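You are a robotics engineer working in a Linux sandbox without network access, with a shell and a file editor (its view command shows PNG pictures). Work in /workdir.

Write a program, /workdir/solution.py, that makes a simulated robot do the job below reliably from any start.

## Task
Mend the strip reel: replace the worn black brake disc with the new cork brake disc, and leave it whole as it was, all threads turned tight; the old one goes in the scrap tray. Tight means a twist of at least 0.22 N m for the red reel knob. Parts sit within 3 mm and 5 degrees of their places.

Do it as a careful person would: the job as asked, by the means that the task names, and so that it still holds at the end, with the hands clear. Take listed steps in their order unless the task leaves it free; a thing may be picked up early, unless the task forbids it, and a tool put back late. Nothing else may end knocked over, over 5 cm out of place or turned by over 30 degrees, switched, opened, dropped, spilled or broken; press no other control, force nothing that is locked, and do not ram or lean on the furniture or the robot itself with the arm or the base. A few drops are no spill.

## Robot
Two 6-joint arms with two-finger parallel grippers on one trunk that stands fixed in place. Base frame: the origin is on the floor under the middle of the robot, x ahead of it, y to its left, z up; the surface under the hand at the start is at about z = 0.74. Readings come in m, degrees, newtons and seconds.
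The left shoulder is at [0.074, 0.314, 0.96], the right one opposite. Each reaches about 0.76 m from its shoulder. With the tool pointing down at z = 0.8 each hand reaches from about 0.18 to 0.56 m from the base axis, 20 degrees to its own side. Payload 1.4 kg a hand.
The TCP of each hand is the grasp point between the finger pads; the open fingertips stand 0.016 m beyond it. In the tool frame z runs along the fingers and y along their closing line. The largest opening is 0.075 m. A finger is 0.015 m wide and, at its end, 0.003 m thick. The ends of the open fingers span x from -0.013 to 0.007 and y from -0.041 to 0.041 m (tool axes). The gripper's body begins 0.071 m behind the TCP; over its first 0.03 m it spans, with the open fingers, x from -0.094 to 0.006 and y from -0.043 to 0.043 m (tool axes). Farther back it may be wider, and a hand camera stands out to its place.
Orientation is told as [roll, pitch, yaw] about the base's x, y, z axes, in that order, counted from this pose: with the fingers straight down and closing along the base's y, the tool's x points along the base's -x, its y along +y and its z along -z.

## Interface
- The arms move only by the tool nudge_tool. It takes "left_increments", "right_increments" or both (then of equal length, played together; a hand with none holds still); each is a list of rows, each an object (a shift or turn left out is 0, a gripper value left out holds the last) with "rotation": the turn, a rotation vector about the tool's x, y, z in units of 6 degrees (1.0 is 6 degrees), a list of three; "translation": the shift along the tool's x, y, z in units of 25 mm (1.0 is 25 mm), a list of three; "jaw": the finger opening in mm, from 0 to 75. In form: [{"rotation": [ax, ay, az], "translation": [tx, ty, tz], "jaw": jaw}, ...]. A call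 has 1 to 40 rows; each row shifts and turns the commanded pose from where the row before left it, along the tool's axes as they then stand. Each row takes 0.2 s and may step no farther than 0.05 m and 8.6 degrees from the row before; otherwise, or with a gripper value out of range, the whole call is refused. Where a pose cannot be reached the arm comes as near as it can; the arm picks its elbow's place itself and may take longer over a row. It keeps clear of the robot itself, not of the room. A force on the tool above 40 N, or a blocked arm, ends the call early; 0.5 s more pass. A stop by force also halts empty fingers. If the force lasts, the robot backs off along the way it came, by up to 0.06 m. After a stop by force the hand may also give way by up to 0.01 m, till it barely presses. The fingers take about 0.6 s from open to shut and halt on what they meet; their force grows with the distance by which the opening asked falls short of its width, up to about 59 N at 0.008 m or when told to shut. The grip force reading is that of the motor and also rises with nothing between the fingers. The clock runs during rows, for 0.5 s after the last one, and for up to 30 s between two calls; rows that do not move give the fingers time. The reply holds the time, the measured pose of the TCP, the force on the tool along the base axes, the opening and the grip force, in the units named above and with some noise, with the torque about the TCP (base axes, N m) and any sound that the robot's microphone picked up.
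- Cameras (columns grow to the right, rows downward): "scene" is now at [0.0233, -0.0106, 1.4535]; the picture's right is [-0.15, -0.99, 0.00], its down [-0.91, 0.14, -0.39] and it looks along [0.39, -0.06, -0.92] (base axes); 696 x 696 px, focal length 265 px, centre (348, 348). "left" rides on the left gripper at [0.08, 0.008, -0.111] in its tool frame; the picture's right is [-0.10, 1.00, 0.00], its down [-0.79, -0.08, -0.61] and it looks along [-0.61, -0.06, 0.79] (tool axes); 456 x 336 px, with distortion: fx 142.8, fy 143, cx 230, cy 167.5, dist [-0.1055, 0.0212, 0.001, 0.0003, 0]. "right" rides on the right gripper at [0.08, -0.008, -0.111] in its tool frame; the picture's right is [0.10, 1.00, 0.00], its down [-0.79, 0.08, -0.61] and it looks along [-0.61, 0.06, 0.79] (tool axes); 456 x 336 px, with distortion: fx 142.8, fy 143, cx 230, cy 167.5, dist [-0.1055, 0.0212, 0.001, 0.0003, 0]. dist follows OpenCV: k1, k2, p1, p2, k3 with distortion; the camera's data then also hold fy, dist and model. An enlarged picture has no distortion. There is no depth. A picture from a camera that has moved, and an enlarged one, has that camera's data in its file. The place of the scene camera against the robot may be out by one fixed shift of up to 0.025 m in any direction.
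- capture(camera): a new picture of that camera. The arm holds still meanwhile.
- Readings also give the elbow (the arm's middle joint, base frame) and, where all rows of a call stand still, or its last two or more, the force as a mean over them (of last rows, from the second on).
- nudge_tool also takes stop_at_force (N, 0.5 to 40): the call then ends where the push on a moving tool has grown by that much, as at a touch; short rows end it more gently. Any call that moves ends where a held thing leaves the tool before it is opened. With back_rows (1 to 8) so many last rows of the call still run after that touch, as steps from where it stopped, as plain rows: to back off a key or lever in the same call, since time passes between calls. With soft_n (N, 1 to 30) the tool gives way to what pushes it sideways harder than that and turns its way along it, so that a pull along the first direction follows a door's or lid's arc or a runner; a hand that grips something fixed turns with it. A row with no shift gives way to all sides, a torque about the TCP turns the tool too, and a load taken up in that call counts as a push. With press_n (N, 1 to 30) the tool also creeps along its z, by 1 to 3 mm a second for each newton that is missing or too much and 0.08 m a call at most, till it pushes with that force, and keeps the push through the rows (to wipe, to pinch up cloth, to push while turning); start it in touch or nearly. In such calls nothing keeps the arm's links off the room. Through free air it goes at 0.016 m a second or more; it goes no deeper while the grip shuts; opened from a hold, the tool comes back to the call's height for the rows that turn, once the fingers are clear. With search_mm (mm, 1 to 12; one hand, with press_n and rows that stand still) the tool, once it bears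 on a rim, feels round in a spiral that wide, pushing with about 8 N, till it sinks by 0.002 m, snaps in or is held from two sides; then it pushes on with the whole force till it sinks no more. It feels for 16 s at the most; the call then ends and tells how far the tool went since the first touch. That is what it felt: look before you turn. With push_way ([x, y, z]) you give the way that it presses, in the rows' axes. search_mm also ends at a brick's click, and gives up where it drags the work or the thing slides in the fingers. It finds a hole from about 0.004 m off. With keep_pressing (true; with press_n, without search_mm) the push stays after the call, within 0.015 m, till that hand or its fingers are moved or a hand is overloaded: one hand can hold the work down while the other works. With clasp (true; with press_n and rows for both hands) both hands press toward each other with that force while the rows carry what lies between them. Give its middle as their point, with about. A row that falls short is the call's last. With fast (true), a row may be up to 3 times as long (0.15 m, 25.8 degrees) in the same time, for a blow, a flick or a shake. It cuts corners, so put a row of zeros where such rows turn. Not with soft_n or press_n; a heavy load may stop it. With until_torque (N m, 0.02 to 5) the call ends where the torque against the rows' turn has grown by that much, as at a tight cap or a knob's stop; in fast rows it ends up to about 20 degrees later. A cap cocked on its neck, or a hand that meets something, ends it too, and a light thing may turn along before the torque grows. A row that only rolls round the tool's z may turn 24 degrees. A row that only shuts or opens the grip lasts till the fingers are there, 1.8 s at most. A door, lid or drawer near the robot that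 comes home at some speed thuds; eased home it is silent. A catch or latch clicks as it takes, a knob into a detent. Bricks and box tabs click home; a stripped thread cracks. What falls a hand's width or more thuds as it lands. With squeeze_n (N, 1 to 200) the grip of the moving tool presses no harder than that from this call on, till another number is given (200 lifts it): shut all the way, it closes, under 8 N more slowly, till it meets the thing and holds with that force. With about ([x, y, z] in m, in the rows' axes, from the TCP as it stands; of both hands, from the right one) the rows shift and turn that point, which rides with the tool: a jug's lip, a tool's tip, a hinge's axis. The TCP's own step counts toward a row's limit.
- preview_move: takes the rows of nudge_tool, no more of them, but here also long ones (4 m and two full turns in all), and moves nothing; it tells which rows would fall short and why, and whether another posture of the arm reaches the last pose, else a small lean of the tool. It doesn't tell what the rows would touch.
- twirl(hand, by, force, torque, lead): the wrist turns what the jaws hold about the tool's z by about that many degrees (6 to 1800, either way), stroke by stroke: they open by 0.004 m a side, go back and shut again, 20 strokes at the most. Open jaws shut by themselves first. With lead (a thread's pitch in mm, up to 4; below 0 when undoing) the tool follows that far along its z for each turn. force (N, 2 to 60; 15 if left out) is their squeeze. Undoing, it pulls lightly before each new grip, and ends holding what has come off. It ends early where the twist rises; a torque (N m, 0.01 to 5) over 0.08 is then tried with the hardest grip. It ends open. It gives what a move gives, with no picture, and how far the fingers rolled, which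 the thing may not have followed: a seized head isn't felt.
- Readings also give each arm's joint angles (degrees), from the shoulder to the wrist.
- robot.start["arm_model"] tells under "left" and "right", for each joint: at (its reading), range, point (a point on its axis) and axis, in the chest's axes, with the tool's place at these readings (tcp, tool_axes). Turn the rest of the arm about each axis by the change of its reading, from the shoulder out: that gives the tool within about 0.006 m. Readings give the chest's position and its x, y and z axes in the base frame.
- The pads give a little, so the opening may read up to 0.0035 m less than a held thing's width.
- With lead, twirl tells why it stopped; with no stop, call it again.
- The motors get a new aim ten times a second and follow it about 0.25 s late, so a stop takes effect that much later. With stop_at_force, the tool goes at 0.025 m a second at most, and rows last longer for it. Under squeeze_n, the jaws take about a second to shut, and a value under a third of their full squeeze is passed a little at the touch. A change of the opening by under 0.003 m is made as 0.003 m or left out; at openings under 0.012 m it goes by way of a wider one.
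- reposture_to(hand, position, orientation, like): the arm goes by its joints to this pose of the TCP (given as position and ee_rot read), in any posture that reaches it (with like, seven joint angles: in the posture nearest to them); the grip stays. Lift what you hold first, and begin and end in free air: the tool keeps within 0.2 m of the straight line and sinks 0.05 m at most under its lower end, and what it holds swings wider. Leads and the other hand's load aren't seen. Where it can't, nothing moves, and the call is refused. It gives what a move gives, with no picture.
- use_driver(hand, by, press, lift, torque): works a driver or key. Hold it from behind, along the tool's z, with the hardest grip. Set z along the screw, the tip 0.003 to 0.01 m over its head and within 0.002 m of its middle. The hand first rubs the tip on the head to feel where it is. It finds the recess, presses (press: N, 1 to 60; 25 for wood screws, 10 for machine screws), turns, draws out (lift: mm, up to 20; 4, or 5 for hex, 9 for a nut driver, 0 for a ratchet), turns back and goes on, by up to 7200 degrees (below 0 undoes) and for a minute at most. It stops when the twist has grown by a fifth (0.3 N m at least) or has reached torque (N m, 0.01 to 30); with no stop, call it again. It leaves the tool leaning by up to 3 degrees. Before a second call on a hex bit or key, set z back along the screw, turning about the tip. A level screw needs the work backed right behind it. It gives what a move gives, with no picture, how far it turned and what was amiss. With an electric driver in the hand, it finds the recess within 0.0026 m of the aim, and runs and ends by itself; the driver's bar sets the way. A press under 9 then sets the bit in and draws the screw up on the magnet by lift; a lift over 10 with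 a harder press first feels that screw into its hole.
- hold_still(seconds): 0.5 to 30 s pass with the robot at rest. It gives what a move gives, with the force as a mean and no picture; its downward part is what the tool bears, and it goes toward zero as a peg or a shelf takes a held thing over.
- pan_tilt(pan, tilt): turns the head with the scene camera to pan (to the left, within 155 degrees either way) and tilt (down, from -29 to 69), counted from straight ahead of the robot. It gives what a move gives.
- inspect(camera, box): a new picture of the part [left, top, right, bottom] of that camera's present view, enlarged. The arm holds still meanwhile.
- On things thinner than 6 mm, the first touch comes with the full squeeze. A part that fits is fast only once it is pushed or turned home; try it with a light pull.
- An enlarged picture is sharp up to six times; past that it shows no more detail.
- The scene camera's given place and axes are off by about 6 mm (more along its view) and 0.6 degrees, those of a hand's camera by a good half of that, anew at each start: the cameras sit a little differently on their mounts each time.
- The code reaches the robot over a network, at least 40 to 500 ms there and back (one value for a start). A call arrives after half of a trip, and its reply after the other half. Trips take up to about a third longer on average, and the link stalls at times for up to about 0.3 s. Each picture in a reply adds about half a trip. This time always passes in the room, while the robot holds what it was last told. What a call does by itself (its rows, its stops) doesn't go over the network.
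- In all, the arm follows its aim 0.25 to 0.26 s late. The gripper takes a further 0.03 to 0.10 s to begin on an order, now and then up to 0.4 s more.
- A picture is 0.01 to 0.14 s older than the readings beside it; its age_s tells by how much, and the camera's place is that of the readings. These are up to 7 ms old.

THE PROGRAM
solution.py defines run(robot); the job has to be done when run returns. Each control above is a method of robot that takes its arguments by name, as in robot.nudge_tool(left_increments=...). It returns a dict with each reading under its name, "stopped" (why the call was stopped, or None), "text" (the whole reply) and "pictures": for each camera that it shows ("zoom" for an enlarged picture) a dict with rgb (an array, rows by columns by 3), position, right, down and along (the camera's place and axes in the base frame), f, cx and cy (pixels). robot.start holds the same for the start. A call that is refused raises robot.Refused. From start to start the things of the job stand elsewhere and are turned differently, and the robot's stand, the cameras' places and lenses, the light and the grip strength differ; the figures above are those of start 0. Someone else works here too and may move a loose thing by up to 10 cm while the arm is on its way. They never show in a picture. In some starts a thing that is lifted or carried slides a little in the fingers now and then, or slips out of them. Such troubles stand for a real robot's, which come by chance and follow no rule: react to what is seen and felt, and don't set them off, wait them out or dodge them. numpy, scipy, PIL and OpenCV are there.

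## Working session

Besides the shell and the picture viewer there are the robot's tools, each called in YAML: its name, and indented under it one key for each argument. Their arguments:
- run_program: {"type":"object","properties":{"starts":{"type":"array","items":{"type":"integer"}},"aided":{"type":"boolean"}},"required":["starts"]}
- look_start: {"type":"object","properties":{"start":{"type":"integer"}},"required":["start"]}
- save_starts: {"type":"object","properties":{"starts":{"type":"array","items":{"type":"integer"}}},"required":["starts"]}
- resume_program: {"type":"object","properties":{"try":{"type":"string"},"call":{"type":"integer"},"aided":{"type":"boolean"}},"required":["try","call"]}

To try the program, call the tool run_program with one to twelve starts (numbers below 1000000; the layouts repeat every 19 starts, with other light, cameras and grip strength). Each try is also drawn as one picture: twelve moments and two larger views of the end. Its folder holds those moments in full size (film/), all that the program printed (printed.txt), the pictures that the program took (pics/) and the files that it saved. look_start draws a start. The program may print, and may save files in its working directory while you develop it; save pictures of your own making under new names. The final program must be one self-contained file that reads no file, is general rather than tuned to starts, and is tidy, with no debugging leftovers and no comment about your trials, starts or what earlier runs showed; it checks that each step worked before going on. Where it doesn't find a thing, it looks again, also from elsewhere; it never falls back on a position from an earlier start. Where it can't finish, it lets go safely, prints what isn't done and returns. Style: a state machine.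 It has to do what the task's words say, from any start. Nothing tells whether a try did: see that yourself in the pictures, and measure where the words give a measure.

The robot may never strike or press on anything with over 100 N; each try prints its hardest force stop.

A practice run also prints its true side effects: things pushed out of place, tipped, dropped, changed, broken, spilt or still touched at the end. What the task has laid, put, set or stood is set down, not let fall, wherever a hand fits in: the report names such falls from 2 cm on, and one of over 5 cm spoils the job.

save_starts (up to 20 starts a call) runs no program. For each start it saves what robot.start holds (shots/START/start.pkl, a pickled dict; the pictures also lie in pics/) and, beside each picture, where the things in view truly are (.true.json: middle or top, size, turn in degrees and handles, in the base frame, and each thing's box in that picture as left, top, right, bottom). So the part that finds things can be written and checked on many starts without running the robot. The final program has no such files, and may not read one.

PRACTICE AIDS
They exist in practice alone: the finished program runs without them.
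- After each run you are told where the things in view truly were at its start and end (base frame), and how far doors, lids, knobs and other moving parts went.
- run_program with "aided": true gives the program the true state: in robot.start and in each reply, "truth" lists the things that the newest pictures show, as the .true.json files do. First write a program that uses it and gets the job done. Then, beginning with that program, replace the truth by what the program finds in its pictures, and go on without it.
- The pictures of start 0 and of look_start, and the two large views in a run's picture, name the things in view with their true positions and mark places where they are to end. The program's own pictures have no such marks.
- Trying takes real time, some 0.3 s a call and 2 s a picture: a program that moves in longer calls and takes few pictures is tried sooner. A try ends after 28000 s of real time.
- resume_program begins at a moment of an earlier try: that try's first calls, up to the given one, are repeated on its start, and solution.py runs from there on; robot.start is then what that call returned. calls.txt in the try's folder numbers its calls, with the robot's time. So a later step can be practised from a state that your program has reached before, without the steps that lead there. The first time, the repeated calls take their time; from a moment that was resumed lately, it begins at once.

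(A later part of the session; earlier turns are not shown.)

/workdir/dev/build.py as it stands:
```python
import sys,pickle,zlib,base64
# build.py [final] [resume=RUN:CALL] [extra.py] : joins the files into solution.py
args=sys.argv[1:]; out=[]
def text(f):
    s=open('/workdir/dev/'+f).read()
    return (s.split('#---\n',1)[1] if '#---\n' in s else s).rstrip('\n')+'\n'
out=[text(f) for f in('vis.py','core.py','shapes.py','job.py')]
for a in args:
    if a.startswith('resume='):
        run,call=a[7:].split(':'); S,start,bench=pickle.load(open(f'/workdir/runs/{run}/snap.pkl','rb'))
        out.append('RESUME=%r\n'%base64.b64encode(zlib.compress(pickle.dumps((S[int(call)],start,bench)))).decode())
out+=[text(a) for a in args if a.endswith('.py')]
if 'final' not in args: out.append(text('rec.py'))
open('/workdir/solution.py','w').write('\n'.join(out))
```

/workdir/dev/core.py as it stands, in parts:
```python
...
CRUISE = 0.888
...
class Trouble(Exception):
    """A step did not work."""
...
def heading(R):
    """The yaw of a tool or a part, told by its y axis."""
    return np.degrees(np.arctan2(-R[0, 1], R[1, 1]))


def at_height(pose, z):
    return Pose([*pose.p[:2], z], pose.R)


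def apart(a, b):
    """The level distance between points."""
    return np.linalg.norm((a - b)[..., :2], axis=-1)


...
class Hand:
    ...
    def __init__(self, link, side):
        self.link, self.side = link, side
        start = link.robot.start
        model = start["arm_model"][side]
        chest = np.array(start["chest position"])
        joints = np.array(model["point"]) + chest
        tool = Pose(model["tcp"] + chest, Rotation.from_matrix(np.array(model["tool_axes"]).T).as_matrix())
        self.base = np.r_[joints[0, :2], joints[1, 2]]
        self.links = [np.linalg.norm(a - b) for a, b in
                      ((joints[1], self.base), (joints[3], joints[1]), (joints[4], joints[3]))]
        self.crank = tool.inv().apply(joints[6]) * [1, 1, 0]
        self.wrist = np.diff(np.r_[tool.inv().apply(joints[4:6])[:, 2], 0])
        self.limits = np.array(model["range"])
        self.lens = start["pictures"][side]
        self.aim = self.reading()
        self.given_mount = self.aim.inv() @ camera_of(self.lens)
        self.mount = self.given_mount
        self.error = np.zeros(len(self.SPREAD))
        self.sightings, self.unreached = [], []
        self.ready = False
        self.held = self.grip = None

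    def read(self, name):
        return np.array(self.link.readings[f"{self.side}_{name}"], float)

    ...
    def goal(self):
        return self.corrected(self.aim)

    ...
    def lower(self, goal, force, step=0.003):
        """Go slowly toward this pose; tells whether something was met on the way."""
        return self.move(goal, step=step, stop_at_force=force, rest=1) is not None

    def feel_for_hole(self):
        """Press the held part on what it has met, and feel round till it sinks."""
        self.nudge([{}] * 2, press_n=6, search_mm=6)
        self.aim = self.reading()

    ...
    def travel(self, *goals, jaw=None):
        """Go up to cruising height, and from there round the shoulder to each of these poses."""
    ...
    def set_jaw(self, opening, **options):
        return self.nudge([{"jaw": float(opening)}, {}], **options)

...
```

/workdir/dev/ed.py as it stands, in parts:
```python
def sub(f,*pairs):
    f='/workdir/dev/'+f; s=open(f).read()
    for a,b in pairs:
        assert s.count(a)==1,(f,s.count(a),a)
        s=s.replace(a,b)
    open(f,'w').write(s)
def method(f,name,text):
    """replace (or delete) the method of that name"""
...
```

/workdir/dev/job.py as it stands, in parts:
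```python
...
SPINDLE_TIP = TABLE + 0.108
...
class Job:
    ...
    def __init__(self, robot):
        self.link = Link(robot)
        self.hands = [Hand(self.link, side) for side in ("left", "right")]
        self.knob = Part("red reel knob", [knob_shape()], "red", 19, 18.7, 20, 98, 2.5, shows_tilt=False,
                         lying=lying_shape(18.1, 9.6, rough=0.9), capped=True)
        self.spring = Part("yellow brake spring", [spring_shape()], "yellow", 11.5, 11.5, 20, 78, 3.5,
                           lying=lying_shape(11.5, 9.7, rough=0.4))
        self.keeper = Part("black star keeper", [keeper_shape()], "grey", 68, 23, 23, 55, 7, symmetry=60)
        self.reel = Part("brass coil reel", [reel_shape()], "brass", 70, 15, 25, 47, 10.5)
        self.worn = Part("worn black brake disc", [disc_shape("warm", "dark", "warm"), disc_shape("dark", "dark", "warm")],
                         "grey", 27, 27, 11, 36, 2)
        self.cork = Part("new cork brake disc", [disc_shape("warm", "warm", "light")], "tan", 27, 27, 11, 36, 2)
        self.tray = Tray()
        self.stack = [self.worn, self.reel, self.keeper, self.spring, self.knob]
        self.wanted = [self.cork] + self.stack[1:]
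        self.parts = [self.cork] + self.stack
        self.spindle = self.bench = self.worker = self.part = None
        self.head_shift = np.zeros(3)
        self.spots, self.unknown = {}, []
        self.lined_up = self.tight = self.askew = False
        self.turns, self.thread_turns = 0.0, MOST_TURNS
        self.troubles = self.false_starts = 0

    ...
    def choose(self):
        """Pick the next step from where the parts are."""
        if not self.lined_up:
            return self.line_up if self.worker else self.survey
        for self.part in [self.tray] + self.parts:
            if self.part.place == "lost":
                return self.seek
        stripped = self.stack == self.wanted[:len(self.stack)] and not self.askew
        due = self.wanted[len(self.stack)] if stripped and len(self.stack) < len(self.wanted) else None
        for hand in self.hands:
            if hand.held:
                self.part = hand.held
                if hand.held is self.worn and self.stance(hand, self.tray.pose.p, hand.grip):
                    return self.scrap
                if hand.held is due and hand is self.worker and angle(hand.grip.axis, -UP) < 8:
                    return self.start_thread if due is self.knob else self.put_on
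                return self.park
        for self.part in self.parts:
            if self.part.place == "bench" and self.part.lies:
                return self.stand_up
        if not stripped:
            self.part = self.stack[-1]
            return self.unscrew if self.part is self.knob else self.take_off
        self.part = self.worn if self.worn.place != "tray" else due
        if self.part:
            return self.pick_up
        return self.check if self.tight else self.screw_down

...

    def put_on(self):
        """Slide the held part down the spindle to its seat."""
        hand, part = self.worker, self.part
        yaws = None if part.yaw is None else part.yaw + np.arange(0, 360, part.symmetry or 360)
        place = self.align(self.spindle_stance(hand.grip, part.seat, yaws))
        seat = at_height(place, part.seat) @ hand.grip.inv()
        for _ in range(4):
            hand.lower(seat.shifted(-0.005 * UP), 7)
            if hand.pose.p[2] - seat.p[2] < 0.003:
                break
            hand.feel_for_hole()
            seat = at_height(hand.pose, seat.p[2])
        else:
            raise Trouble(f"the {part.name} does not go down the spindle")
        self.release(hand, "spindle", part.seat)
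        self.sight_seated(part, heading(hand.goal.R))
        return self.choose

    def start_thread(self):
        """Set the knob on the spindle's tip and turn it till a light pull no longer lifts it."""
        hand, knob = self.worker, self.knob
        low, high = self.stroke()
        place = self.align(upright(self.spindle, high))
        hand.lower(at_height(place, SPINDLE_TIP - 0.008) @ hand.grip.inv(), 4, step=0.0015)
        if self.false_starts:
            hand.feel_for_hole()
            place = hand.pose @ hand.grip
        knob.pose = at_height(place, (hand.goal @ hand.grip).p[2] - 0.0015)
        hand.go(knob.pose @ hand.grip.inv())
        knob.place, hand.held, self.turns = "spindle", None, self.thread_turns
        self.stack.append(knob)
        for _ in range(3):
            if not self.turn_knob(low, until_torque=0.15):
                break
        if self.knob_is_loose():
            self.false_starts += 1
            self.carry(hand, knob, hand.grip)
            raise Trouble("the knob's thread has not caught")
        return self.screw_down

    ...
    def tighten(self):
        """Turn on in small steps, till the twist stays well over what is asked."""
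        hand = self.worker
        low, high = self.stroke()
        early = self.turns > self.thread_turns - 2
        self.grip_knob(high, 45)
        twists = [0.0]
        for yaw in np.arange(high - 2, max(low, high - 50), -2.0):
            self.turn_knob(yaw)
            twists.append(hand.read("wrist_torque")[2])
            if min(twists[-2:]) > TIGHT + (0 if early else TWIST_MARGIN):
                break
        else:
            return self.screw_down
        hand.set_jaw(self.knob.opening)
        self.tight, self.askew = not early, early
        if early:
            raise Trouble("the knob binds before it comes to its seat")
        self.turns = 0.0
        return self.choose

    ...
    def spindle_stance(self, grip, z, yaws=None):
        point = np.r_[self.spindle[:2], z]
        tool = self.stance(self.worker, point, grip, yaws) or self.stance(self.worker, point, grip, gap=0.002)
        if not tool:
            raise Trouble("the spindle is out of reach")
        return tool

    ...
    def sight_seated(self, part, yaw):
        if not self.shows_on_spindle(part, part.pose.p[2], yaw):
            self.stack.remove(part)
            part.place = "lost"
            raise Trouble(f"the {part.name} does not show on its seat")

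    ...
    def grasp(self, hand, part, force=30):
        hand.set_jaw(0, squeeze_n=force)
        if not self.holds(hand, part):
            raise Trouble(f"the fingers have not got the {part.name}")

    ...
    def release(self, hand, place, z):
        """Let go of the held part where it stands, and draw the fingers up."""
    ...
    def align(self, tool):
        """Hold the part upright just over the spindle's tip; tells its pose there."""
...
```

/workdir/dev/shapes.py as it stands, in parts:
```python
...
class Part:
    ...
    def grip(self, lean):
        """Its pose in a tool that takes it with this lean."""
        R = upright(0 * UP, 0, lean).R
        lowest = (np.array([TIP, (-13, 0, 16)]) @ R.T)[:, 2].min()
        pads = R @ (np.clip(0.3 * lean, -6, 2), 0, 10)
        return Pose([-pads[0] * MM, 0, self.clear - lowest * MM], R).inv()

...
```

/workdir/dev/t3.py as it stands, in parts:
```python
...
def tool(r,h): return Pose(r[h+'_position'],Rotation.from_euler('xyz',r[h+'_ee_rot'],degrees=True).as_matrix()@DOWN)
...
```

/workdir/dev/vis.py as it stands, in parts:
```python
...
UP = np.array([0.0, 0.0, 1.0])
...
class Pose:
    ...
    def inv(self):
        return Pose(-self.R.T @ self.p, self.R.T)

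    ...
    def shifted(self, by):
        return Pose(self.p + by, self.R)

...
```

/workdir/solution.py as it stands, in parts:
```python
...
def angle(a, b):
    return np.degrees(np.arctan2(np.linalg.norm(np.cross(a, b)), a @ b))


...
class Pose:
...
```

```bash
cd /workdir/; grep -n "" runs/023_start58/trace.txt | sed -n 1,140p | cut -c1-220
```

```text
1:== put_on disc call 0 t474
2:   #1 t476 l n9  p [419.4 129.9 889.3] yaw -24.9 F [-1.2, 0.6, -0.9] Tz -0.02 w 52.9 27.2  
3:   fit v0 disc [420.3 129.2 872.9] d [ 0.1 -0.  -0.1] tilt [-0.  -0.3] yaw 72 
4:   spindle v1 [-0.3  0.3 -0.6]
5:   #4 t478 l n3  p [421.1 132.  870.5] yaw -24.8 F [1.6, -1.1, 0.3] Tz 0.03 w 52.9 27.1  
6:OFFSET
7:   #5 t479 l n2  p [417.6 140.2 868.3] yaw -25.2 F [2.0, -1.0, 0.7] Tz -0.03 w 52.9 28.0  
8:   #6 t480 l n2  p [417.7 138.4 870.5] yaw -25.2 F [-1.5, 1.2, 0.0] Tz -0.01 w 52.9 27.2  
9:   #7 t482 l n29 {'stop_at_force': 7} p [418.3 138.9 865.7] yaw -25.0 F [0.1, 0.5, 0.0] Tz 0.0 w 52.9 27.1 stopped in row 5 (left hand): the force on the tool changed by as much as was asked; the commanded pose now lie
10:   #8 t496 l n2 {'press_n': 6, 'search_mm': 6} p [412.9 139.3 857.8] yaw -25.0 F [-0.8, -0.2, 0.5] Tz 0.06 w 51.7 25.5 stopped in row 2 (left hand): it sank and bears again, or is held from two sides; the commanded po
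11:   #9 t497 l n25 {'stop_at_force': 7} p [412.5 139.3 857.8] yaw -25.0 F [-1.1, 0.0, 0.2] Tz 0.0 w 51.7 25.5 stopped in row 2 (left hand): the force on the tool changed by as much as was asked; the commanded pose now l
12:   #10 t514 l n2 {'press_n': 6, 'search_mm': 6} p [412.1 140.7 856.2] yaw -24.7 F [-2.2, -2.1, 5.2] Tz -0.01 w 51.7 25.2  {'the left tool went since the first touch': [-0.0009, -0.0004, -0.0006]}
13:   #11 t515 l n25 {'stop_at_force': 7} p [411.5 139.7 856.2] yaw -24.7 F [-1.5, -0.4, 0.4] Tz 0.01 w 51.7 25.7 stopped in row 3 (left hand): the force on the tool changed by as much as was asked; the commanded pose no
14:   #12 t532 l n2 {'press_n': 6, 'search_mm': 6} p [411.3 140.4 854.8] yaw -24.5 F [-1.3, -1.5, 5.6] Tz -0.01 w 51.7 25.1  {'the left tool went since the first touch': [-0.0005, -0.0004, -0.0005]}
15:   #13 t534 l n24 {'stop_at_force': 7} p [410.1 139.2 854.6] yaw -24.4 F [0.4, 0.7, 0.1] Tz 0.02 w 51.7 25.6 stopped in row 3 (left hand): the force on the tool changed by as much as was asked; the commanded pose now 
16:   #14 t551 l n2 {'press_n': 6, 'search_mm': 6} p [409.9 137.8 853.9] yaw -24.2 F [0.7, -0.5, 7.8] Tz 0.0 w 51.7 24.9  {'the left tool went since the first touch': [0.0001, -0.0007, 0.0]}
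17:!! the new cork brake disc does not go down the spindle
18:== recover disc call 14 t551
19:== put_on disc call 14 t551
20:   #15 t552 l n4  p [423.6 130.6 884.1] yaw -25.3 F [-2.1, 1.7, -0.5] Tz -0.02 w 51.7 29.6  
21:   fit v2 disc NONE 
22:   fit v3 disc NONE 
23:   spindle v4 [-0.3 -0.6 -0.7]
24:   #19 t554 l n2  p [420.  130.9 870.2] yaw -24.9 F [0.6, -0.6, 1.6] Tz 0.06 w 51.7 29.2  
25:OFFSET
26:   #20 t555 l n2  p [414.7 125.6 868.8] yaw -25.2 F [1.5, -0.1, 0.0] Tz 0.0 w 51.7 29.5  
27:   #21 t556 l n2  p [417.1 124.  871.2] yaw -24.8 F [-0.4, 0.3, 0.5] Tz -0.01 w 51.7 29.1  
28:   #22 t557 l n2  p [415.1 126.1 869.3] yaw -24.7 F [-0.8, 0.0, 0.7] Tz 0.02 w 51.7 29.7  
29:   #23 t559 l n29 {'stop_at_force': 7} p [412.8 127.1 861.3] yaw -24.7 F [-0.9, 0.4, 0.7] Tz 0.0 w 51.7 29.3 stopped in row 6 (left hand): the force on the tool changed by as much as was asked; the commanded pose now 
30:   #24 t576 l n2 {'press_n': 6, 'search_mm': 6} p [408.5 128.1 856.4] yaw -24.6 F [-0.1, 2.6, 4.1] Tz 0.04 w 51.7 28.4  {'the left tool went since the first touch': [-0.0017, 0.0012, -0.0023]}
31:   #25 t577 l n25 {'stop_at_force': 7} p [407.7 130.4 857.2] yaw -24.7 F [-2.2, 1.4, 0.1] Tz -0.03 w 51.7 29.6 stopped in row 3 (left hand): the force on the tool changed by as much as was asked; the commanded pose no
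32:   #26 t594 l n2 {'press_n': 6, 'search_mm': 6} p [408.6 132.4 855.5] yaw -23.6 F [-4.1, 1.2, 4.2] Tz -0.01 w 51.7 29.0  {'the left tool went since the first touch': [-0.0009, -0.0002, 0.0001]}
33:   #27 t595 l n24 {'stop_at_force': 7} p [406.1 133.2 856.8] yaw -23.6 F [-1.1, 1.0, -0.1] Tz -0.02 w 51.7 29.4 stopped in row 3 (left hand): the force on the tool changed by as much as was asked; the commanded pose n
34:   #28 t600 l n2 {'press_n': 6, 'search_mm': 6} p [398.  135.8 849.5] yaw -23.7 F [-0.9, 0.0, -0.2] Tz 0.02 w 51.7 29.4 stopped in row 2 (left hand): it sank and bears again, or is held from two sides; the commanded p
35:   #29 t605 l n22 {'stop_at_force': 7} p [393.  139.3 790.7] yaw -23.6 F [-1.1, 0.8, 0.3] Tz 0.03 w 51.6 29.5  
36:   #30 t606 l n2  p [401.4 135.6 787.3] yaw -23.5 F [-0.3, 0.1, 0.4] Tz -0.01 w 71.6 0.0  
37:   #31 t608 l n6  p [400.5 135.6 831.5] yaw -23.6 F [0.3, -0.7, 0.3] Tz 0.0 w 71.6 0.1  
38:   #32 t610 l n5  p [422.2 133.  888.8] yaw -23.9 F [-1.2, -0.5, -0.5] Tz 0.04 w 71.6 0.0  
39:   spindle v5 [ 0.4  0.8 -0.4]
40:   fit v6 disc NONE 
41:   #35 t614 l n16  p [423.6 127.8 886.7] yaw -114.6 F [0.2, -0.1, 0.5] Tz 0.05 w 71.6 0.1  
42:   spindle v7 [ 0.4 -0.5 -0.1]
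43:   fit v8 disc NONE 
44:   #38 t618 l n16  p [422.  131.5 889.1] yaw -25.4 F [-1.3, 0.3, -0.6] Tz 0.02 w 71.6 0.1  
45:   spindle v9 [ 0.4  1.2 -0.7]
46:   fit v10 disc NONE 
47:   #41 t622 l n16  p [422.2 131.  887.7] yaw 64.8 F [1.8, -1.4, -0.5] Tz -0.01 w 71.6 0.1  
48:   spindle v11 [ 0.5  0.1 -0.8]
49:   fit v12 disc NONE 
50:!! the new cork brake disc does not show on its seat
51:== recover disc call 43 t622
52:== seek disc call 43 t622
53:   #44 t626 l n16  p [421.7 132.  888.1] yaw -24.5 F [1.2, -0.9, 0.7] Tz -0.01 w 71.6 0.1  
54:   spindle v13 [-0.3 -0.8 -0.2]
55:   fit v14 disc NONE 
56:   #47 t630 l n16  p [422.  130.5 887.7] yaw -114.8 F [0.9, -0.8, -0.1] Tz -0.02 w 71.6 0.0  
57:   spindle v15 [ 0.1 -0.1 -0.1]
58:   fit v16 disc NONE 
59:   #50 t634 l n16  p [422.8 131.  887.3] yaw -25.5 F [0.8, -1.3, 0.4] Tz -0.01 w 71.6 0.1  
60:   spindle v17 [ 0.5  1.  -0.3]
61:   fit v18 disc NONE 
62:   #53 t638 l n16  p [421.8 131.2 888.2] yaw 65.0 F [0.5, -0.2, 0.4] Tz 0.0 w 71.6 0.0  
63:   spindle v19 [ 0.5  0.1 -1. ]
64:   fit v20 disc NONE 
65:   #56 t642 l n16  p [423.9 131.2 888.7] yaw -24.6 F [-0.1, -0.5, 1.1] Tz 0.01 w 71.6 0.1  
66:   spindle v21 [-0.4 -0.8 -0.6]
67:   fit v22 disc NONE 
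68:   #59 t646 l n16  p [420.4 130.9 886.8] yaw -114.6 F [0.4, 0.0, -0.3] Tz -0.03 w 71.6 0.0  
69:   spindle v23 [-0.  -0.4 -0.1]
70:   fit v24 disc NONE 
71:   #62 t651 l n16  p [421.7 130.5 888.6] yaw -25.9 F [-0.3, 0.1, -0.5] Tz 0.02 w 71.6 0.1  
72:   spindle v25 [ 0.7  1.  -0.2]
73:   fit v26 disc NONE 
74:   #65 t655 l n16  p [422.2 132.  887.8] yaw 65.4 F [0.4, -0.3, -0.2] Tz 0.0 w 71.6 0.0  
75:   spindle v27 [ 0.3  0.1 -0.8]
76:   fit v28 disc NONE 
77:   #68 t661 l n28  p [220.3 498.6 978.9] yaw 30.2 F [0.6, 0.2, -0.8] Tz 0.02 w 71.6 0.1  
78:   fit v29 disc [359.8 151.7 738.7] d [ 1.3 -0.9 -1.3] tilt [-0.3 -0.1] yaw 73 
79:== pick_up disc call 71 t662
80:   #72 t668 l n22  p [355.5 153.6 889.9] yaw -36.4 F [0.1, -0.3, 0.6] Tz -0.02 w 71.6 0.1  
81:   fit v30 disc [358.4 151.5 746.3] d [-1.4 -0.2  6.3] tilt [-14.    3.5] yaw 73 
82:   #74 t670 l n5  p [352.5 153.3 797.8] yaw -36.5 F [-0.5, 0.0, 1.1] Tz 0.01 w 71.6 0.1  
83:   fit v31 disc [356.9 151.1 745.8] d [-1.1 -0.2  5.8] tilt [-14.3   3.2] yaw 73 
84:   #76 t671 l n2  p [353.7 152.9 787. ] yaw -36.1 F [-0.6, 0.0, 0.5] Tz 0.05 w 71.6 0.0  
85:   #77 t673 l n8 {'stop_at_force': 6} p [353.5 151.8 756.4] yaw -36.4 F [-0.7, 0.4, 0.3] Tz -0.01 w 71.6 0.0  
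86:   fit v32 disc NONE 
87:   fit v33 disc NONE 
88:   fit v33 disc NONE 
89:   fit v33 disc NONE 
90:   #80 t676 l n8  p [353.4 151.9 887.9] yaw -36.7 F [0.1, 1.4, -0.8] Tz -0.02 w 71.6 0.0  
91:   fit v34 disc [355.7 150.  746.1] d [-5.9  2.4  6.1] tilt [-2.2  1.4] yaw 74 
92:   fit v35 disc [357.5 149.7 746.6] d [ 1.8 -0.3  6.6] tilt [-13.9   3.3] yaw 74 
93:   #83 t679 l n10  p [354.8 152.4 757. ] yaw -36.1 F [0.8, -0.8, 0.9] Tz -0.01 w 71.6 0.0  
94:   #84 t680 l n2  p [354.3 151.4 756.9] yaw -36.2 F [-0.3, -0.4, -0.1] Tz 0.03 w 71.6 0.1  
95:   #85 t682 l n2 {'squeeze_n': 30} p [354.5 151.9 756.4] yaw -35.9 F [-0.7, 1.9, 2.8] Tz 0.02 w 52.8 27.6  
96:   #86 t686 l n18  p [355.2 150.8 885.6] yaw -36.0 F [0.4, -0.1, -1.5] Tz 0.04 w 52.8 27.1  
97:   fit v36 disc NONE 
98:   fit v37 disc NONE 
99:== park disc call 88 t686
100:   #89 t690 l n14  p [431.5 439.9 889.2] yaw 40.6 F [-0.9, -0.2, -0.6] Tz 0.02 w 52.8 27.8  
101:   #90 t692 l n5  p [428.8 439.3 792.1] yaw 40.6 F [-0.5, 0.5, 0.4] Tz 0.01 w 52.8 27.7  
102:   fit v38 disc NONE 
103:   fit v39 disc [431.6 441.8 781.4] d [0.2 0.9 6. ] tilt [ -9.1 -11.6] yaw 152 
104:   #93 t694 l n4  p [430.7 443.1 781.7] yaw 41.8 F [-1.0, -0.1, 1.1] Tz 0.02 w 52.8 27.1  
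105:   #94 t696 l n16 {'stop_at_force': 4} p [429. 444. 758.] yaw 41.5 F [1.4, -0.4, 2.4] Tz 0.02 w 52.8 27.5 stopped in row 11 (left hand): the force on the tool changed by as much as was asked; the commanded pose now l
106:   #95 t697 l n2  p [431.5 443.3 758.8] yaw 41.5 F [-0.9, -0.3, -0.5] Tz -0.01 w 71.8 0.1  
107:   #96 t699 l n6  p [429.8 443.5 801.9] yaw 41.6 F [0.3, 0.9, -0.2] Tz 0.0 w 71.8 0.0  
108:   fit v40 disc [429.9 445.  739.8] d [-0.4  0.3 -0.2] tilt [ 0.4 -1.2] yaw 152 
109:== pick_up disc call 97 t699
110:   #98 t702 l n10  p [429.  445.8 890.2] yaw 21.3 F [-1.5, 0.0, -0.1] Tz 0.04 w 71.8 0.0  
111:   fit v41 disc [429.1 443.2 739.8] d [-0.5 -1.7 -0.2] tilt [ 0.5 -0.9] yaw 152 
112:   #100 t704 l n5  p [429.3 444.4 801.4] yaw 21.1 F [0.0, -0.8, 1.0] Tz -0.03 w 71.8 0.1  
113:   fit v42 disc [429.9 442.6 740. ] d [ 0.8 -0.7 -0. ] tilt [ 0.5 -0.8] yaw 152 
114:   #102 t705 l n2  p [430.2 442.8 787. ] yaw 21.4 F [-0.7, 0.8, 1.0] Tz -0.02 w 71.8 0.0  
115:   #103 t706 l n2  p [430.1 442.7 787.2] yaw 21.3 F [1.4, -0.1, -0.5] Tz 0.01 w 71.8 0.0  
116:   #104 t708 l n7 {'stop_at_force': 6} p [429.3 441.4 758.1] yaw 21.3 F [-0.6, 0.5, 0.1] Tz -0.04 w 71.8 0.1  
117:   #105 t709 l n2  p [430.5 443.2 758.2] yaw 21.5 F [-0.5, -0.3, -0.5] Tz 0.01 w 71.8 0.1  
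118:   fit v43 disc [429.9 443.5 739.9] d [-0.   0.8 -0.1] tilt [ 0.5 -0.8] yaw 152 
119:   #107 t711 l n2 {'squeeze_n': 30} p [430.5 442.8 757.8] yaw 21.7 F [-0.3, -1.2, 0.6] Tz -0.01 w 51.6 25.6  
120:   #108 t715 l n18  p [431.2 441.2 885.5] yaw 21.6 F [1.1, 0.0, -0.4] Tz -0.02 w 51.6 25.9  
121:   fit v44 disc [431.4 441.3 867.6] d [ 0.9 -0.7  0.3] tilt [ 0.6 -0.8] yaw 152 
122:== put_on disc call 109 t715
123:   #110 t719 l n14  p [421.  132.7 888.1] yaw -24.7 F [-0.8, 1.0, -1.0] Tz 0.02 w 51.6 26.2  
124:   fit v45 disc [420.9 132.3 870.4] d [0. 0. 0.] tilt [0.  0.1] yaw 105 
125:   spindle v46 [ 0.3  0.5 -0.1]
126:   #113 t720 l n3  p [422.3 132.  872.8] yaw -25.1 F [0.4, 0.5, 0.3] Tz 0.04 w 51.6 25.7  
127:   #114 t721 l n2  p [422.5 132.1 871.1] yaw -25.0 F [-1.6, 0.6, 0.1] Tz 0.02 w 51.6 25.4  
128:OFFSET
129:   #115 t722 l n2  p [429.5 128.9 871. ] yaw -25.1 F [-1.8, 0.1, -0.8] Tz 0.0 w 51.6 25.6  
130:   #116 t723 l n2  p [430.5 130.2 871.8] yaw -24.8 F [-0.6, -0.1, -0.9] Tz 0.02 w 51.6 26.0  
131:   #117 t724 l n2  p [429.4 129.7 871.7] yaw -25.1 F [0.2, -0.1, 0.2] Tz 0.01 w 51.6 26.2  
132:   #118 t725 l n29 {'stop_at_force': 7} p [429.9 130.  868. ] yaw -25.1 F [-1.6, 0.9, -0.2] Tz -0.02 w 51.6 26.0 stopped in row 4 (left hand): the force on the tool changed by as much as was asked; the commanded pose
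133:   #119 t742 l n2 {'press_n': 6, 'search_mm': 6} p [431.7 135.9 865.9] yaw -24.6 F [-3.0, -0.3, 4.3] Tz 0.01 w 51.6 25.8  {'the left tool went since the first touch': [0.001, 0.0049, -0.0004]}
134:   #120 t744 l n27 {'stop_at_force': 7} p [429.6 135.6 866.3] yaw -24.5 F [-1.2, 0.6, -0.4] Tz 0.05 w 51.6 26.1 stopped in row 3 (left hand): the force on the tool changed by as much as was asked; the commanded pose 
135:   #121 t761 l n2 {'press_n': 6, 'search_mm': 6} p [431.3 132.2 865.5] yaw -24.8 F [0.8, 0.9, 8.5] Tz 0.01 w 51.6 26.3  {'the left tool went since the first touch': [0.0015, -0.0002, -0.0001]}
136:   #122 t762 l n27 {'stop_at_force': 7} p [429.7 133.5 866.5] yaw -24.9 F [-2.6, 1.2, 0.4] Tz -0.02 w 51.6 25.9 stopped in row 3 (left hand): the force on the tool changed by as much as was asked; the commanded pose 
137:   #123 t779 l n2 {'press_n': 6, 'search_mm': 6} p [433.3 132.  864.8] yaw -24.7 F [1.5, -0.7, 8.7] Tz 0.01 w 51.6 26.2  {'the left tool went since the first touch': [0.0011, -0.0002, -0.0004]}
138:   #124 t780 l n27 {'stop_at_force': 7} p [431.2 133.2 865.7] yaw -24.8 F [-1.8, 1.2, 0.2] Tz -0.02 w 51.6 26.2 stopped in row 3 (left hand): the force on the tool changed by as much as was asked; the commanded pose 
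139:   #125 t798 l n2 {'press_n': 6, 'search_mm': 6} p [449.2 140.2 857.9] yaw -23.2 F [-1.4, -1.1, 4.5] Tz 0.04 w 51.7 27.3  {'the left tool went since the first touch': [0.0141, 0.0051, -0.0065]}
140:!! the new cork brake disc does not go down the spindle
```

```bash
cd /workdir/dev; cat ed.py; python3 - <<'E'
from ed import *
method('job.py','put_on','''    def put_on(self):
        """Slide the held part down the spindle to its seat."""
        hand, part = self.worker, self.part
        yaws = None if part.yaw is None else part.yaw + np.arange(0, 360, part.symmetry or 360)
        place = self.align(self.spindle_stance(hand.grip, part.seat, yaws))
        seat = at_height(place, part.seat) @ hand.grip.inv()
        for _ in range(4):
            hand.lower(seat.shifted(-0.005 * UP), 7)
            foot = (hand.pose @ hand.grip).p
            if foot[2] > SPINDLE_TIP - 0.01 or apart(foot, self.spindle) > 0.01:
                raise Trouble(f"the {part.name} does not go onto the spindle")
            if foot[2] < part.seat + 0.003:
                break
            hand.feel_for_hole()
            seat = at_height(hand.pose, seat.p[2])
        else:
            raise Trouble(f"the {part.name} does not go down the spindle")
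        self.release(hand, "spindle", part.seat)
        self.sight_seated(part, heading(hand.goal.R))
        return self.choose
''')
sub('job.py',('''        if self.false_starts:
            hand.feel_for_hole()
            place = hand.pose @ hand.grip
''',''),('''            self.false_starts += 1
''',''),('self.troubles = self.false_starts = 0','self.troubles = 0'))
E
grep -n "def sight_grip" -A16 job.py
```

```text
def sub(f,*pairs):
    f='/workdir/dev/'+f; s=open(f).read()
    for a,b in pairs:
        assert s.count(a)==1,(f,s.count(a),a)
        s=s.replace(a,b)
    open(f,'w').write(s)
def method(f,name,text):
    """replace (or delete) the method of that name"""
    import re
    f='/workdir/dev/'+f; s=open(f).read()
    m=list(re.finditer(r'^    def %s\(.*?(?=^    def |^    # |^    @|^\S|\Z)'%name,s,re.S|re.M)); assert len(m)==1,(name,len(m))
    m=m[0]; old=m.group(0); tail=old[len(old.rstrip('\n')):]
    s=s[:m.start()]+(text.strip('\n')+tail if text else '')+s[m.end():]
    open(f,'w').write(s)
602:    def sight_grip(self, hand):
603-        """Feel that the part is still held, and see how it sits in the fingers."""
604-        part = hand.held
605-        if not self.holds(hand, part):
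606-            raise Trouble(f"the {part.name} has left the fingers")
607-        if part.lies:
608-            return
609-        for span, tilt in ((0.008, 3.0), (0.016, 8.0)):
610-            view = hand.look(part.hull(hand.pose @ hand.grip, span + 0.004))
611-            seen = part.fit(view, view.tool @ hand.grip, span, depth=span / 2, tilt=tilt)
612-            if seen:
613-                hand.grip = view.tool.inv() @ seen
614-                return
615-
616-    # Moves
617-
618-    def holder(self):
```

```bash
cd /workdir/dev; python3 - <<'E'
from ed import *
sub('job.py',('and hand is self.worker and angle(hand.grip.axis, -UP) < 8:','and hand is self.worker and angle(hand.grip.axis, -UP) < 8 and hand.tries < 2:'),
('''        hand.set_jaw(0, squeeze_n=force)
''','''        hand.set_jaw(0, squeeze_n=force)
        hand.tries = 0
'''),
('''        hand = self.worker
        hand.travel(Pose([*tool.p[:2], CRUISE], tool.R))
''','''        hand = self.worker
        hand.tries += 1
        hand.travel(Pose([*tool.p[:2], CRUISE], tool.R))
'''))
sub('core.py',('''        self.held = self.grip = None
''','''        self.held = self.grip = None
        self.tries = 0
'''))
E
python3 build.py; python3 -c "import ast;ast.parse(open('/workdir/solution.py').read())"; wc -l ../solution.py
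```

```text
1712 ../solution.py
```

run_program:
  starts: [65,66,67,68,69,70,71,72,73,74,75,76]

```text
start 65: the program ran to its end; ended at 888 s after 423 calls; force stops 0; side effects: none; picture: runs/024_start65/film.png
truly, at the start (base frame, m): new cork brake disc middle [0.377, 0.041, 0.745], turned -113.0 degrees; brass coil reel middle [0.377, 0.18, 0.799], turned -90.0 degrees; black star keeper middle [0.377, 0.18, 0.806], turned -90.0 degrees; yellow brake spring middle [0.377, 0.18, 0.828], turned -90.0 degrees; red reel knob middle [0.377, 0.18, 0.848], turned -90.0 degrees; scrap tray top [0.342, -0.108, 0.744], turned 110.0 degrees; scrap tray middle [0.342, -0.108, 0.752], turned 110.0 degrees; strip reel leaflet middle [0.648, 0.224, 0.873], turned -105.0 degrees
truly, at the end (base frame, m): new cork brake disc middle [0.378, 0.18, 0.781], turned -95.0 degrees; brass coil reel middle [0.377, 0.179, 0.799], turned -87.0 degrees; black star keeper middle [0.377, 0.179, 0.806], turned -89.0 degrees; yellow brake spring middle [0.377, 0.179, 0.828], turned -87.0 degrees; red reel knob middle [0.377, 0.18, 0.848], turned 16.0 degrees; worn black brake disc middle [0.346, -0.108, 0.749], turned 127.0 degrees; scrap tray top [0.342, -0.108, 0.744], turned 110.0 degrees; white plug middle [0.201, -0.492, 0.747], turned 0.0 degrees; yellow plug middle [0.285, -0.492, 0.747], turned 0.0 degrees
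Done: the cork disc is in, the knob is tight and the worn disc lies in the tray.
calls 423 t 888 cpu 31

start 66: the program ran to its end; ended at 953 s after 460 calls; force stops 0; side effects: none; picture: runs/024_start66/film.png
truly, at the start (base frame, m): new cork brake disc middle [0.358, -0.157, 0.745], turned -4.0 degrees; brass coil reel middle [0.377, 0.13, 0.799], turned -90.0 degrees; black star keeper middle [0.377, 0.13, 0.806], turned -90.0 degrees; yellow brake spring middle [0.377, 0.13, 0.828], turned -90.0 degrees; red reel knob middle [0.377, 0.13, 0.848], turned -90.0 degrees; scrap tray top [0.344, -0.035, 0.744], turned -27.0 degrees; scrap tray middle [0.344, -0.035, 0.752], turned -27.0 degrees; strip reel leaflet middle [0.605, 0.212, 0.873], turned -81.0 degrees
truly, at the end (base frame, m): new cork brake disc middle [0.377, 0.13, 0.781], turned 128.0 degrees; brass coil reel middle [0.378, 0.13, 0.799], turned -95.0 degrees; black star keeper middle [0.378, 0.13, 0.806], turned -90.0 degrees; yellow brake spring middle [0.378, 0.13, 0.828], turned -96.0 degrees; red reel knob middle [0.377, 0.13, 0.848], turned 129.0 degrees; worn black brake disc middle [0.335, -0.036, 0.749], turned -118.0 degrees; scrap tray top [0.344, -0.035, 0.744], turned -27.0 degrees; white plug middle [0.201, -0.542, 0.747], turned 0.0 degrees; yellow plug middle [0.285, -0.542, 0.747], turned 0.0 degrees
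put_on: the left hand was stopped on its way: stopped in row 5 (left hand): the held thing left the tool; the commanded pose is now the measured one
Done: the cork disc is in, the knob is tight and the worn disc lies in the tray.
calls 460 t 952 cpu 34

start 67: the program ran to its end; ended at 995 s after 472 calls; force stops 0; side effects: none; picture: runs/024_start67/film.png
truly, at the start (base frame, m): new cork brake disc middle [0.502, -0.178, 0.745], turned 60.0 degrees; brass coil reel middle [0.477, 0.18, 0.799], turned -90.0 degrees; black star keeper middle [0.477, 0.18, 0.806], turned -90.0 degrees; yellow brake spring middle [0.477, 0.18, 0.828], turned -90.0 degrees; red reel knob middle [0.477, 0.18, 0.848], turned -90.0 degrees; scrap tray top [0.469, -0.007, 0.744], turned 2.0 degrees; scrap tray middle [0.469, -0.007, 0.752], turned 2.0 degrees
truly, at the end (base frame, m): new cork brake disc middle [0.477, 0.18, 0.781], turned 165.0 degrees; brass coil reel middle [0.478, 0.18, 0.799], turned -84.0 degrees; black star keeper middle [0.477, 0.18, 0.806], turned -90.0 degrees; yellow brake spring middle [0.477, 0.179, 0.828], turned -84.0 degrees; red reel knob middle [0.477, 0.18, 0.848], turned -12.0 degrees; worn black brake disc middle [0.464, -0.007, 0.749], turned 4.0 degrees; scrap tray top [0.469, -0.007, 0.744], turned 2.0 degrees; white plug middle [0.301, -0.492, 0.747], turned 0.0 degrees; yellow plug middle [0.385, -0.492, 0.747], turned 0.0 degrees
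put_on: the left hand was stopped on its way: stopped in row 8 (left hand): the held thing left the tool; the commanded pose is now the measured one
Done: the cork disc is in, the knob is tight and the worn disc lies in the tray.
calls 472 t 994 cpu 33

start 68: the program ran to its end; ended at 735 s after 399 calls; force stops 0; side effects: none; picture: runs/024_start68/film.png
truly, at the start (base frame, m): new cork brake disc middle [0.419, 0.047, 0.745], turned -13.0 degrees; brass coil reel middle [0.477, 0.18, 0.799], turned -90.0 degrees; black star keeper middle [0.477, 0.18, 0.806], turned -90.0 degrees; yellow brake spring middle [0.477, 0.18, 0.828], turned -90.0 degrees; red reel knob middle [0.477, 0.18, 0.848], turned -90.0 degrees; scrap tray top [0.381, -0.142, 0.744], turned 31.0 degrees; scrap tray middle [0.381, -0.142, 0.752], turned 31.0 degrees
truly, at the end (base frame, m): new cork brake disc middle [0.478, 0.179, 0.781], turned 6.0 degrees; brass coil reel middle [0.478, 0.18, 0.799], turned -103.0 degrees; black star keeper middle [0.477, 0.181, 0.806], turned -89.0 degrees; yellow brake spring middle [0.477, 0.18, 0.828], turned -91.0 degrees; red reel knob middle [0.39, 0.179, 0.759], turned -75.0 degrees; worn black brake disc middle [0.381, -0.142, 0.749], turned -126.0 degrees; scrap tray top [0.381, -0.142, 0.744], turned 31.0 degrees; white plug middle [0.301, -0.492, 0.747], turned 0.0 degrees; yellow plug middle [0.385, -0.492, 0.747], turned 0.0 degrees
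park: the left hand was stopped on its way: stopped in row 6 (left hand): the held thing left the tool; the commanded pose is now the measured one
pick_up: the left hand was stopped on its way: stopped in row 5 (left hand): the held thing left the tool; the commanded pose is now the measured one
pick_up: the red reel knob is out of reach
pick_up: the red reel knob is out of reach
pick_up: the red reel knob is out of reach
pick_up: the red reel knob is out of reach
pick_up: the red reel knob is out of reach
pick_up: the red reel knob is out of reach
pick_up: the red reel knob is out of reach
pick_up: the red reel knob is out of reach
pick_up: the red reel knob is out of reach
pick_up: the red reel knob is out of reach
pick_up: the red reel knob is out of reach
pick_up: the red reel knob is out of reach
pick_up: the red reel knob is out of reach
pick_up: the red reel knob is out of reach
Not done: the red reel knob is not on the spindle; the knob is not turned tight.
calls 399 t 735 cpu 52

start 69: the program ran to its end; ended at 930 s after 393 calls; force stops 0; side effects: none; picture: runs/024_start69/film.png
truly, at the start (base frame, m): new cork brake disc middle [0.423, 0.061, 0.745], turned 81.0 degrees; brass coil reel middle [0.377, 0.18, 0.799], turned -90.0 degrees; black star keeper middle [0.377, 0.18, 0.806], turned -90.0 degrees; red reel knob middle [0.377, 0.18, 0.848], turned -90.0 degrees; scrap tray top [0.266, 0.038, 0.744], turned -80.0 degrees; yellow plug middle [0.285, -0.492, 0.747], turned 1.0 degrees; scrap tray middle [0.266, 0.038, 0.752], turned -80.0 degrees; strip reel leaflet middle [0.62, 0.229, 0.873], turned -98.0 degrees
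truly, at the end (base frame, m): new cork brake disc middle [0.377, 0.18, 0.781], turned 93.0 degrees; brass coil reel middle [0.377, 0.181, 0.799], turned -90.0 degrees; black star keeper middle [0.378, 0.18, 0.806], turned -90.0 degrees; yellow brake spring middle [0.378, 0.18, 0.828], turned -90.0 degrees; red reel knob middle [0.377, 0.18, 0.848], turned 99.0 degrees; worn black brake disc middle [0.268, 0.045, 0.749], turned -121.0 degrees; scrap tray top [0.266, 0.038, 0.744], turned -80.0 degrees; white plug middle [0.201, -0.492, 0.747], turned 1.0 degrees; yellow plug middle [0.285, -0.492, 0.747], turned 1.0 degrees
Done: the cork disc is in, the knob is tight and the worn disc lies in the tray.
calls 393 t 930 cpu 29

start 70: the program ran to its end; ended at 948 s after 414 calls; force stops 0; side effects: none; picture: runs/024_start70/film.png
truly, at the start (base frame, m): new cork brake disc middle [0.269, -0.107, 0.745], turned 46.0 degrees; brass coil reel middle [0.427, 0.08, 0.799], turned -90.0 degrees; black star keeper middle [0.427, 0.08, 0.806], turned -90.0 degrees; red reel knob middle [0.427, 0.08, 0.848], turned -90.0 degrees; scrap tray top [0.463, -0.127, 0.744], turned -146.0 degrees; scrap tray middle [0.463, -0.127, 0.752], turned -146.0 degrees
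truly, at the end (base frame, m): new cork brake disc middle [0.428, 0.08, 0.781], turned 73.0 degrees; brass coil reel middle [0.428, 0.08, 0.799], turned -100.0 degrees; black star keeper middle [0.428, 0.08, 0.806], turned -91.0 degrees; yellow brake spring middle [0.428, 0.08, 0.828], turned -100.0 degrees; red reel knob middle [0.427, 0.08, 0.848], turned 167.0 degrees; worn black brake disc middle [0.457, -0.128, 0.749], turned -126.0 degrees; scrap tray top [0.463, -0.127, 0.744], turned -146.0 degrees; white plug middle [0.251, -0.592, 0.747], turned 1.0 degrees; yellow plug middle [0.335, -0.592, 0.747], turned 1.0 degrees
Done: the cork disc is in, the knob is tight and the worn disc lies in the tray.
calls 414 t 948 cpu 31

start 71: the program ran to its end; ended at 1521 s after 825 calls; force stops 0; side effects: none; picture: runs/024_start71/film.png
truly, at the start (base frame, m): new cork brake disc middle [0.318, -0.2, 0.745], turned -41.0 degrees; brass coil reel middle [0.477, 0.08, 0.799], turned -90.0 degrees; black star keeper middle [0.477, 0.08, 0.806], turned -90.0 degrees; yellow brake spring middle [0.477, 0.08, 0.828], turned -90.0 degrees; red reel knob middle [0.477, 0.08, 0.848], turned -90.0 degrees; scrap tray top [0.448, -0.202, 0.744], turned -110.0 degrees; scrap tray middle [0.448, -0.202, 0.752], turned -110.0 degrees
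truly, at the end (base frame, m): new cork brake disc middle [0.478, 0.08, 0.781], turned -72.0 degrees; brass coil reel middle [0.478, 0.08, 0.799], turned -82.0 degrees; black star keeper middle [0.478, 0.08, 0.806], turned -91.0 degrees; yellow brake spring middle [0.477, 0.08, 0.828], turned -37.0 degrees; red reel knob middle [0.477, 0.08, 0.848], turned -75.0 degrees; worn black brake disc middle [0.45, -0.203, 0.749], turned -62.0 degrees; scrap tray top [0.448, -0.202, 0.744], turned -110.0 degrees; white plug middle [0.301, -0.592, 0.747], turned 0.0 degrees; yellow plug middle [0.385, -0.592, 0.747], turned 0.0 degrees; scrap tray middle [0.448, -0.202, 0.752], turned -110.0 degrees
Done: the cork disc is in, the knob is tight and the worn disc lies in the tray.
calls 825 t 1521 cpu 32

start 72: the program ran to its end; ended at 960 s after 429 calls; force stops 0; side effects: none; picture: runs/024_start72/film.png
truly, at the start (base frame, m): new cork brake disc middle [0.447, 0.088, 0.745], turned -144.0 degrees; brass coil reel middle [0.477, 0.23, 0.799], turned -90.0 degrees; black star keeper middle [0.477, 0.23, 0.806], turned -90.0 degrees; yellow brake spring middle [0.477, 0.23, 0.828], turned -90.0 degrees; red reel knob middle [0.477, 0.23, 0.848], turned -90.0 degrees; scrap tray top [0.382, -0.145, 0.744], turned -96.0 degrees; scrap tray middle [0.382, -0.145, 0.752], turned -96.0 degrees
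truly, at the end (base frame, m): new cork brake disc middle [0.478, 0.23, 0.781], turned -75.0 degrees; brass coil reel middle [0.478, 0.23, 0.799], turned -90.0 degrees; black star keeper middle [0.477, 0.231, 0.806], turned -90.0 degrees; yellow brake spring middle [0.477, 0.23, 0.828], turned -74.0 degrees; red reel knob middle [0.477, 0.23, 0.848], turned 80.0 degrees; worn black brake disc middle [0.384, -0.145, 0.749], turned -149.0 degrees; scrap tray top [0.382, -0.145, 0.744], turned -96.0 degrees; white plug middle [0.301, -0.442, 0.747], turned 0.0 degrees; yellow plug middle [0.385, -0.442, 0.747], turned 0.0 degrees
Done: the cork disc is in, the knob is tight and the worn disc lies in the tray.
calls 429 t 960 cpu 31

start 73: the program ran to its end; ended at 952 s after 459 calls; force stops 0; side effects: none; picture: runs/024_start73/film.png
truly, at the start (base frame, m): new cork brake disc middle [0.319, 0.135, 0.745], turned -147.0 degrees; brass coil reel middle [0.477, 0.18, 0.799], turned -90.0 degrees; black star keeper middle [0.477, 0.18, 0.806], turned -90.0 degrees; red reel knob middle [0.477, 0.18, 0.848], turned -90.0 degrees; scrap tray top [0.498, -0.01, 0.744], turned 33.0 degrees; scrap tray middle [0.498, -0.01, 0.752], turned 33.0 degrees
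truly, at the end (base frame, m): new cork brake disc middle [0.476, 0.18, 0.781], turned -130.0 degrees; brass coil reel middle [0.477, 0.181, 0.799], turned -85.0 degrees; black star keeper middle [0.476, 0.18, 0.806], turned -90.0 degrees; yellow brake spring middle [0.477, 0.181, 0.828], turned -85.0 degrees; red reel knob middle [0.477, 0.18, 0.848], turned 90.0 degrees; worn black brake disc middle [0.48, -0.017, 0.749], turned 118.0 degrees; scrap tray top [0.498, -0.01, 0.744], turned 33.0 degrees; white plug middle [0.301, -0.492, 0.747], turned 0.0 degrees; yellow plug middle [0.385, -0.492, 0.747], turned 0.0 degrees
Done: the cork disc is in, the knob is tight and the worn disc lies in the tray.
calls 459 t 952 cpu 32

start 74: the program ran to its end; ended at 868 s after 427 calls; force stops 0; side effects: none; picture: runs/024_start74/film.png
truly, at the start (base frame, m): new cork brake disc middle [0.198, -0.147, 0.745], turned 6.0 degrees; brass coil reel middle [0.377, 0.08, 0.799], turned -90.0 degrees; black star keeper middle [0.377, 0.08, 0.806], turned -90.0 degrees; yellow brake spring middle [0.377, 0.08, 0.828], turned -90.0 degrees; red reel knob middle [0.377, 0.08, 0.848], turned -90.0 degrees; scrap tray top [0.408, -0.077, 0.744], turned 124.0 degrees; scrap tray middle [0.408, -0.077, 0.752], turned 124.0 degrees; strip reel leaflet middle [0.651, 0.106, 0.873], turned -106.0 degrees
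truly, at the end (base frame, m): new cork brake disc middle [0.378, 0.079, 0.781], turned 112.0 degrees; brass coil reel middle [0.378, 0.079, 0.799], turned -93.0 degrees; black star keeper middle [0.378, 0.08, 0.806], turned -90.0 degrees; yellow brake spring middle [0.377, 0.079, 0.828], turned -95.0 degrees; red reel knob middle [0.377, 0.08, 0.848], turned 22.0 degrees; worn black brake disc middle [0.402, -0.075, 0.749], turned 157.0 degrees; scrap tray top [0.408, -0.077, 0.744], turned 124.0 degrees; white plug middle [0.201, -0.592, 0.747], turned 0.0 degrees; yellow plug middle [0.285, -0.592, 0.747], turned 0.0 degrees
Done: the cork disc is in, the knob is tight and the worn disc lies in the tray.
calls 427 t 868 cpu 32

start 75: the program ran to its end; ended at 855 s after 398 calls; force stops 0; side effects: none; picture: runs/024_start75/film.png
truly, at the start (base frame, m): new cork brake disc middle [0.378, -0.027, 0.745], turned 42.0 degrees; brass coil reel middle [0.427, 0.23, 0.799], turned -90.0 degrees; black star keeper middle [0.427, 0.23, 0.806], turned -90.0 degrees; red reel knob middle [0.427, 0.23, 0.848], turned -90.0 degrees; scrap tray top [0.341, 0.108, 0.744], turned 163.0 degrees; yellow plug middle [0.335, -0.442, 0.747], turned 1.0 degrees; white plug middle [0.251, -0.442, 0.747], turned 1.0 degrees; scrap tray middle [0.341, 0.108, 0.752], turned 163.0 degrees
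truly, at the end (base frame, m): new cork brake disc middle [0.427, 0.229, 0.781], turned 136.0 degrees; brass coil reel middle [0.428, 0.23, 0.799], turned -90.0 degrees; black star keeper middle [0.427, 0.231, 0.806], turned -90.0 degrees; yellow brake spring middle [0.428, 0.23, 0.828], turned -89.0 degrees; red reel knob middle [0.427, 0.23, 0.848], turned 172.0 degrees; worn black brake disc middle [0.333, 0.105, 0.749], turned -114.0 degrees; scrap tray top [0.341, 0.108, 0.744], turned 163.0 degrees; white plug middle [0.251, -0.442, 0.747], turned 1.0 degrees; yellow plug middle [0.335, -0.442, 0.747], turned 1.0 degrees
Done: the cork disc is in, the knob is tight and the worn disc lies in the tray.
calls 398 t 855 cpu 29

start 76: the program ran to its end; ended at 906 s after 412 calls; force stops 0; side effects: none; picture: runs/024_start76/film.png
truly, at the start (base frame, m): new cork brake disc middle [0.405, 0.059, 0.745], turned -156.0 degrees; brass coil reel middle [0.477, 0.18, 0.799], turned -90.0 degrees; black star keeper middle [0.477, 0.18, 0.806], turned -90.0 degrees; yellow brake spring middle [0.477, 0.18, 0.828], turned -90.0 degrees; red reel knob middle [0.477, 0.18, 0.848], turned -90.0 degrees; scrap tray top [0.375, -0.121, 0.744], turned -171.0 degrees; scrap tray middle [0.375, -0.121, 0.752], turned -171.0 degrees; yellow plug middle [0.385, -0.492, 0.747], turned 1.0 degrees; white plug middle [0.301, -0.492, 0.747], turned 1.0 degrees
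truly, at the end (base frame, m): new cork brake disc middle [0.476, 0.179, 0.781], turned -137.0 degrees; brass coil reel middle [0.476, 0.18, 0.799], turned -83.0 degrees; black star keeper middle [0.477, 0.179, 0.806], turned -90.0 degrees; yellow brake spring middle [0.478, 0.18, 0.828], turned -91.0 degrees; red reel knob middle [0.477, 0.18, 0.848], turned 90.0 degrees; worn black brake disc middle [0.376, -0.125, 0.749], turned -144.0 degrees; scrap tray top [0.375, -0.121, 0.744], turned -171.0 degrees; white plug middle [0.301, -0.492, 0.747], turned 1.0 degrees; yellow plug middle [0.385, -0.492, 0.747], turned 1.0 degrees
Done: the cork disc is in, the knob is tight and the worn disc lies in the tray.
calls 412 t 906 cpu 33
```

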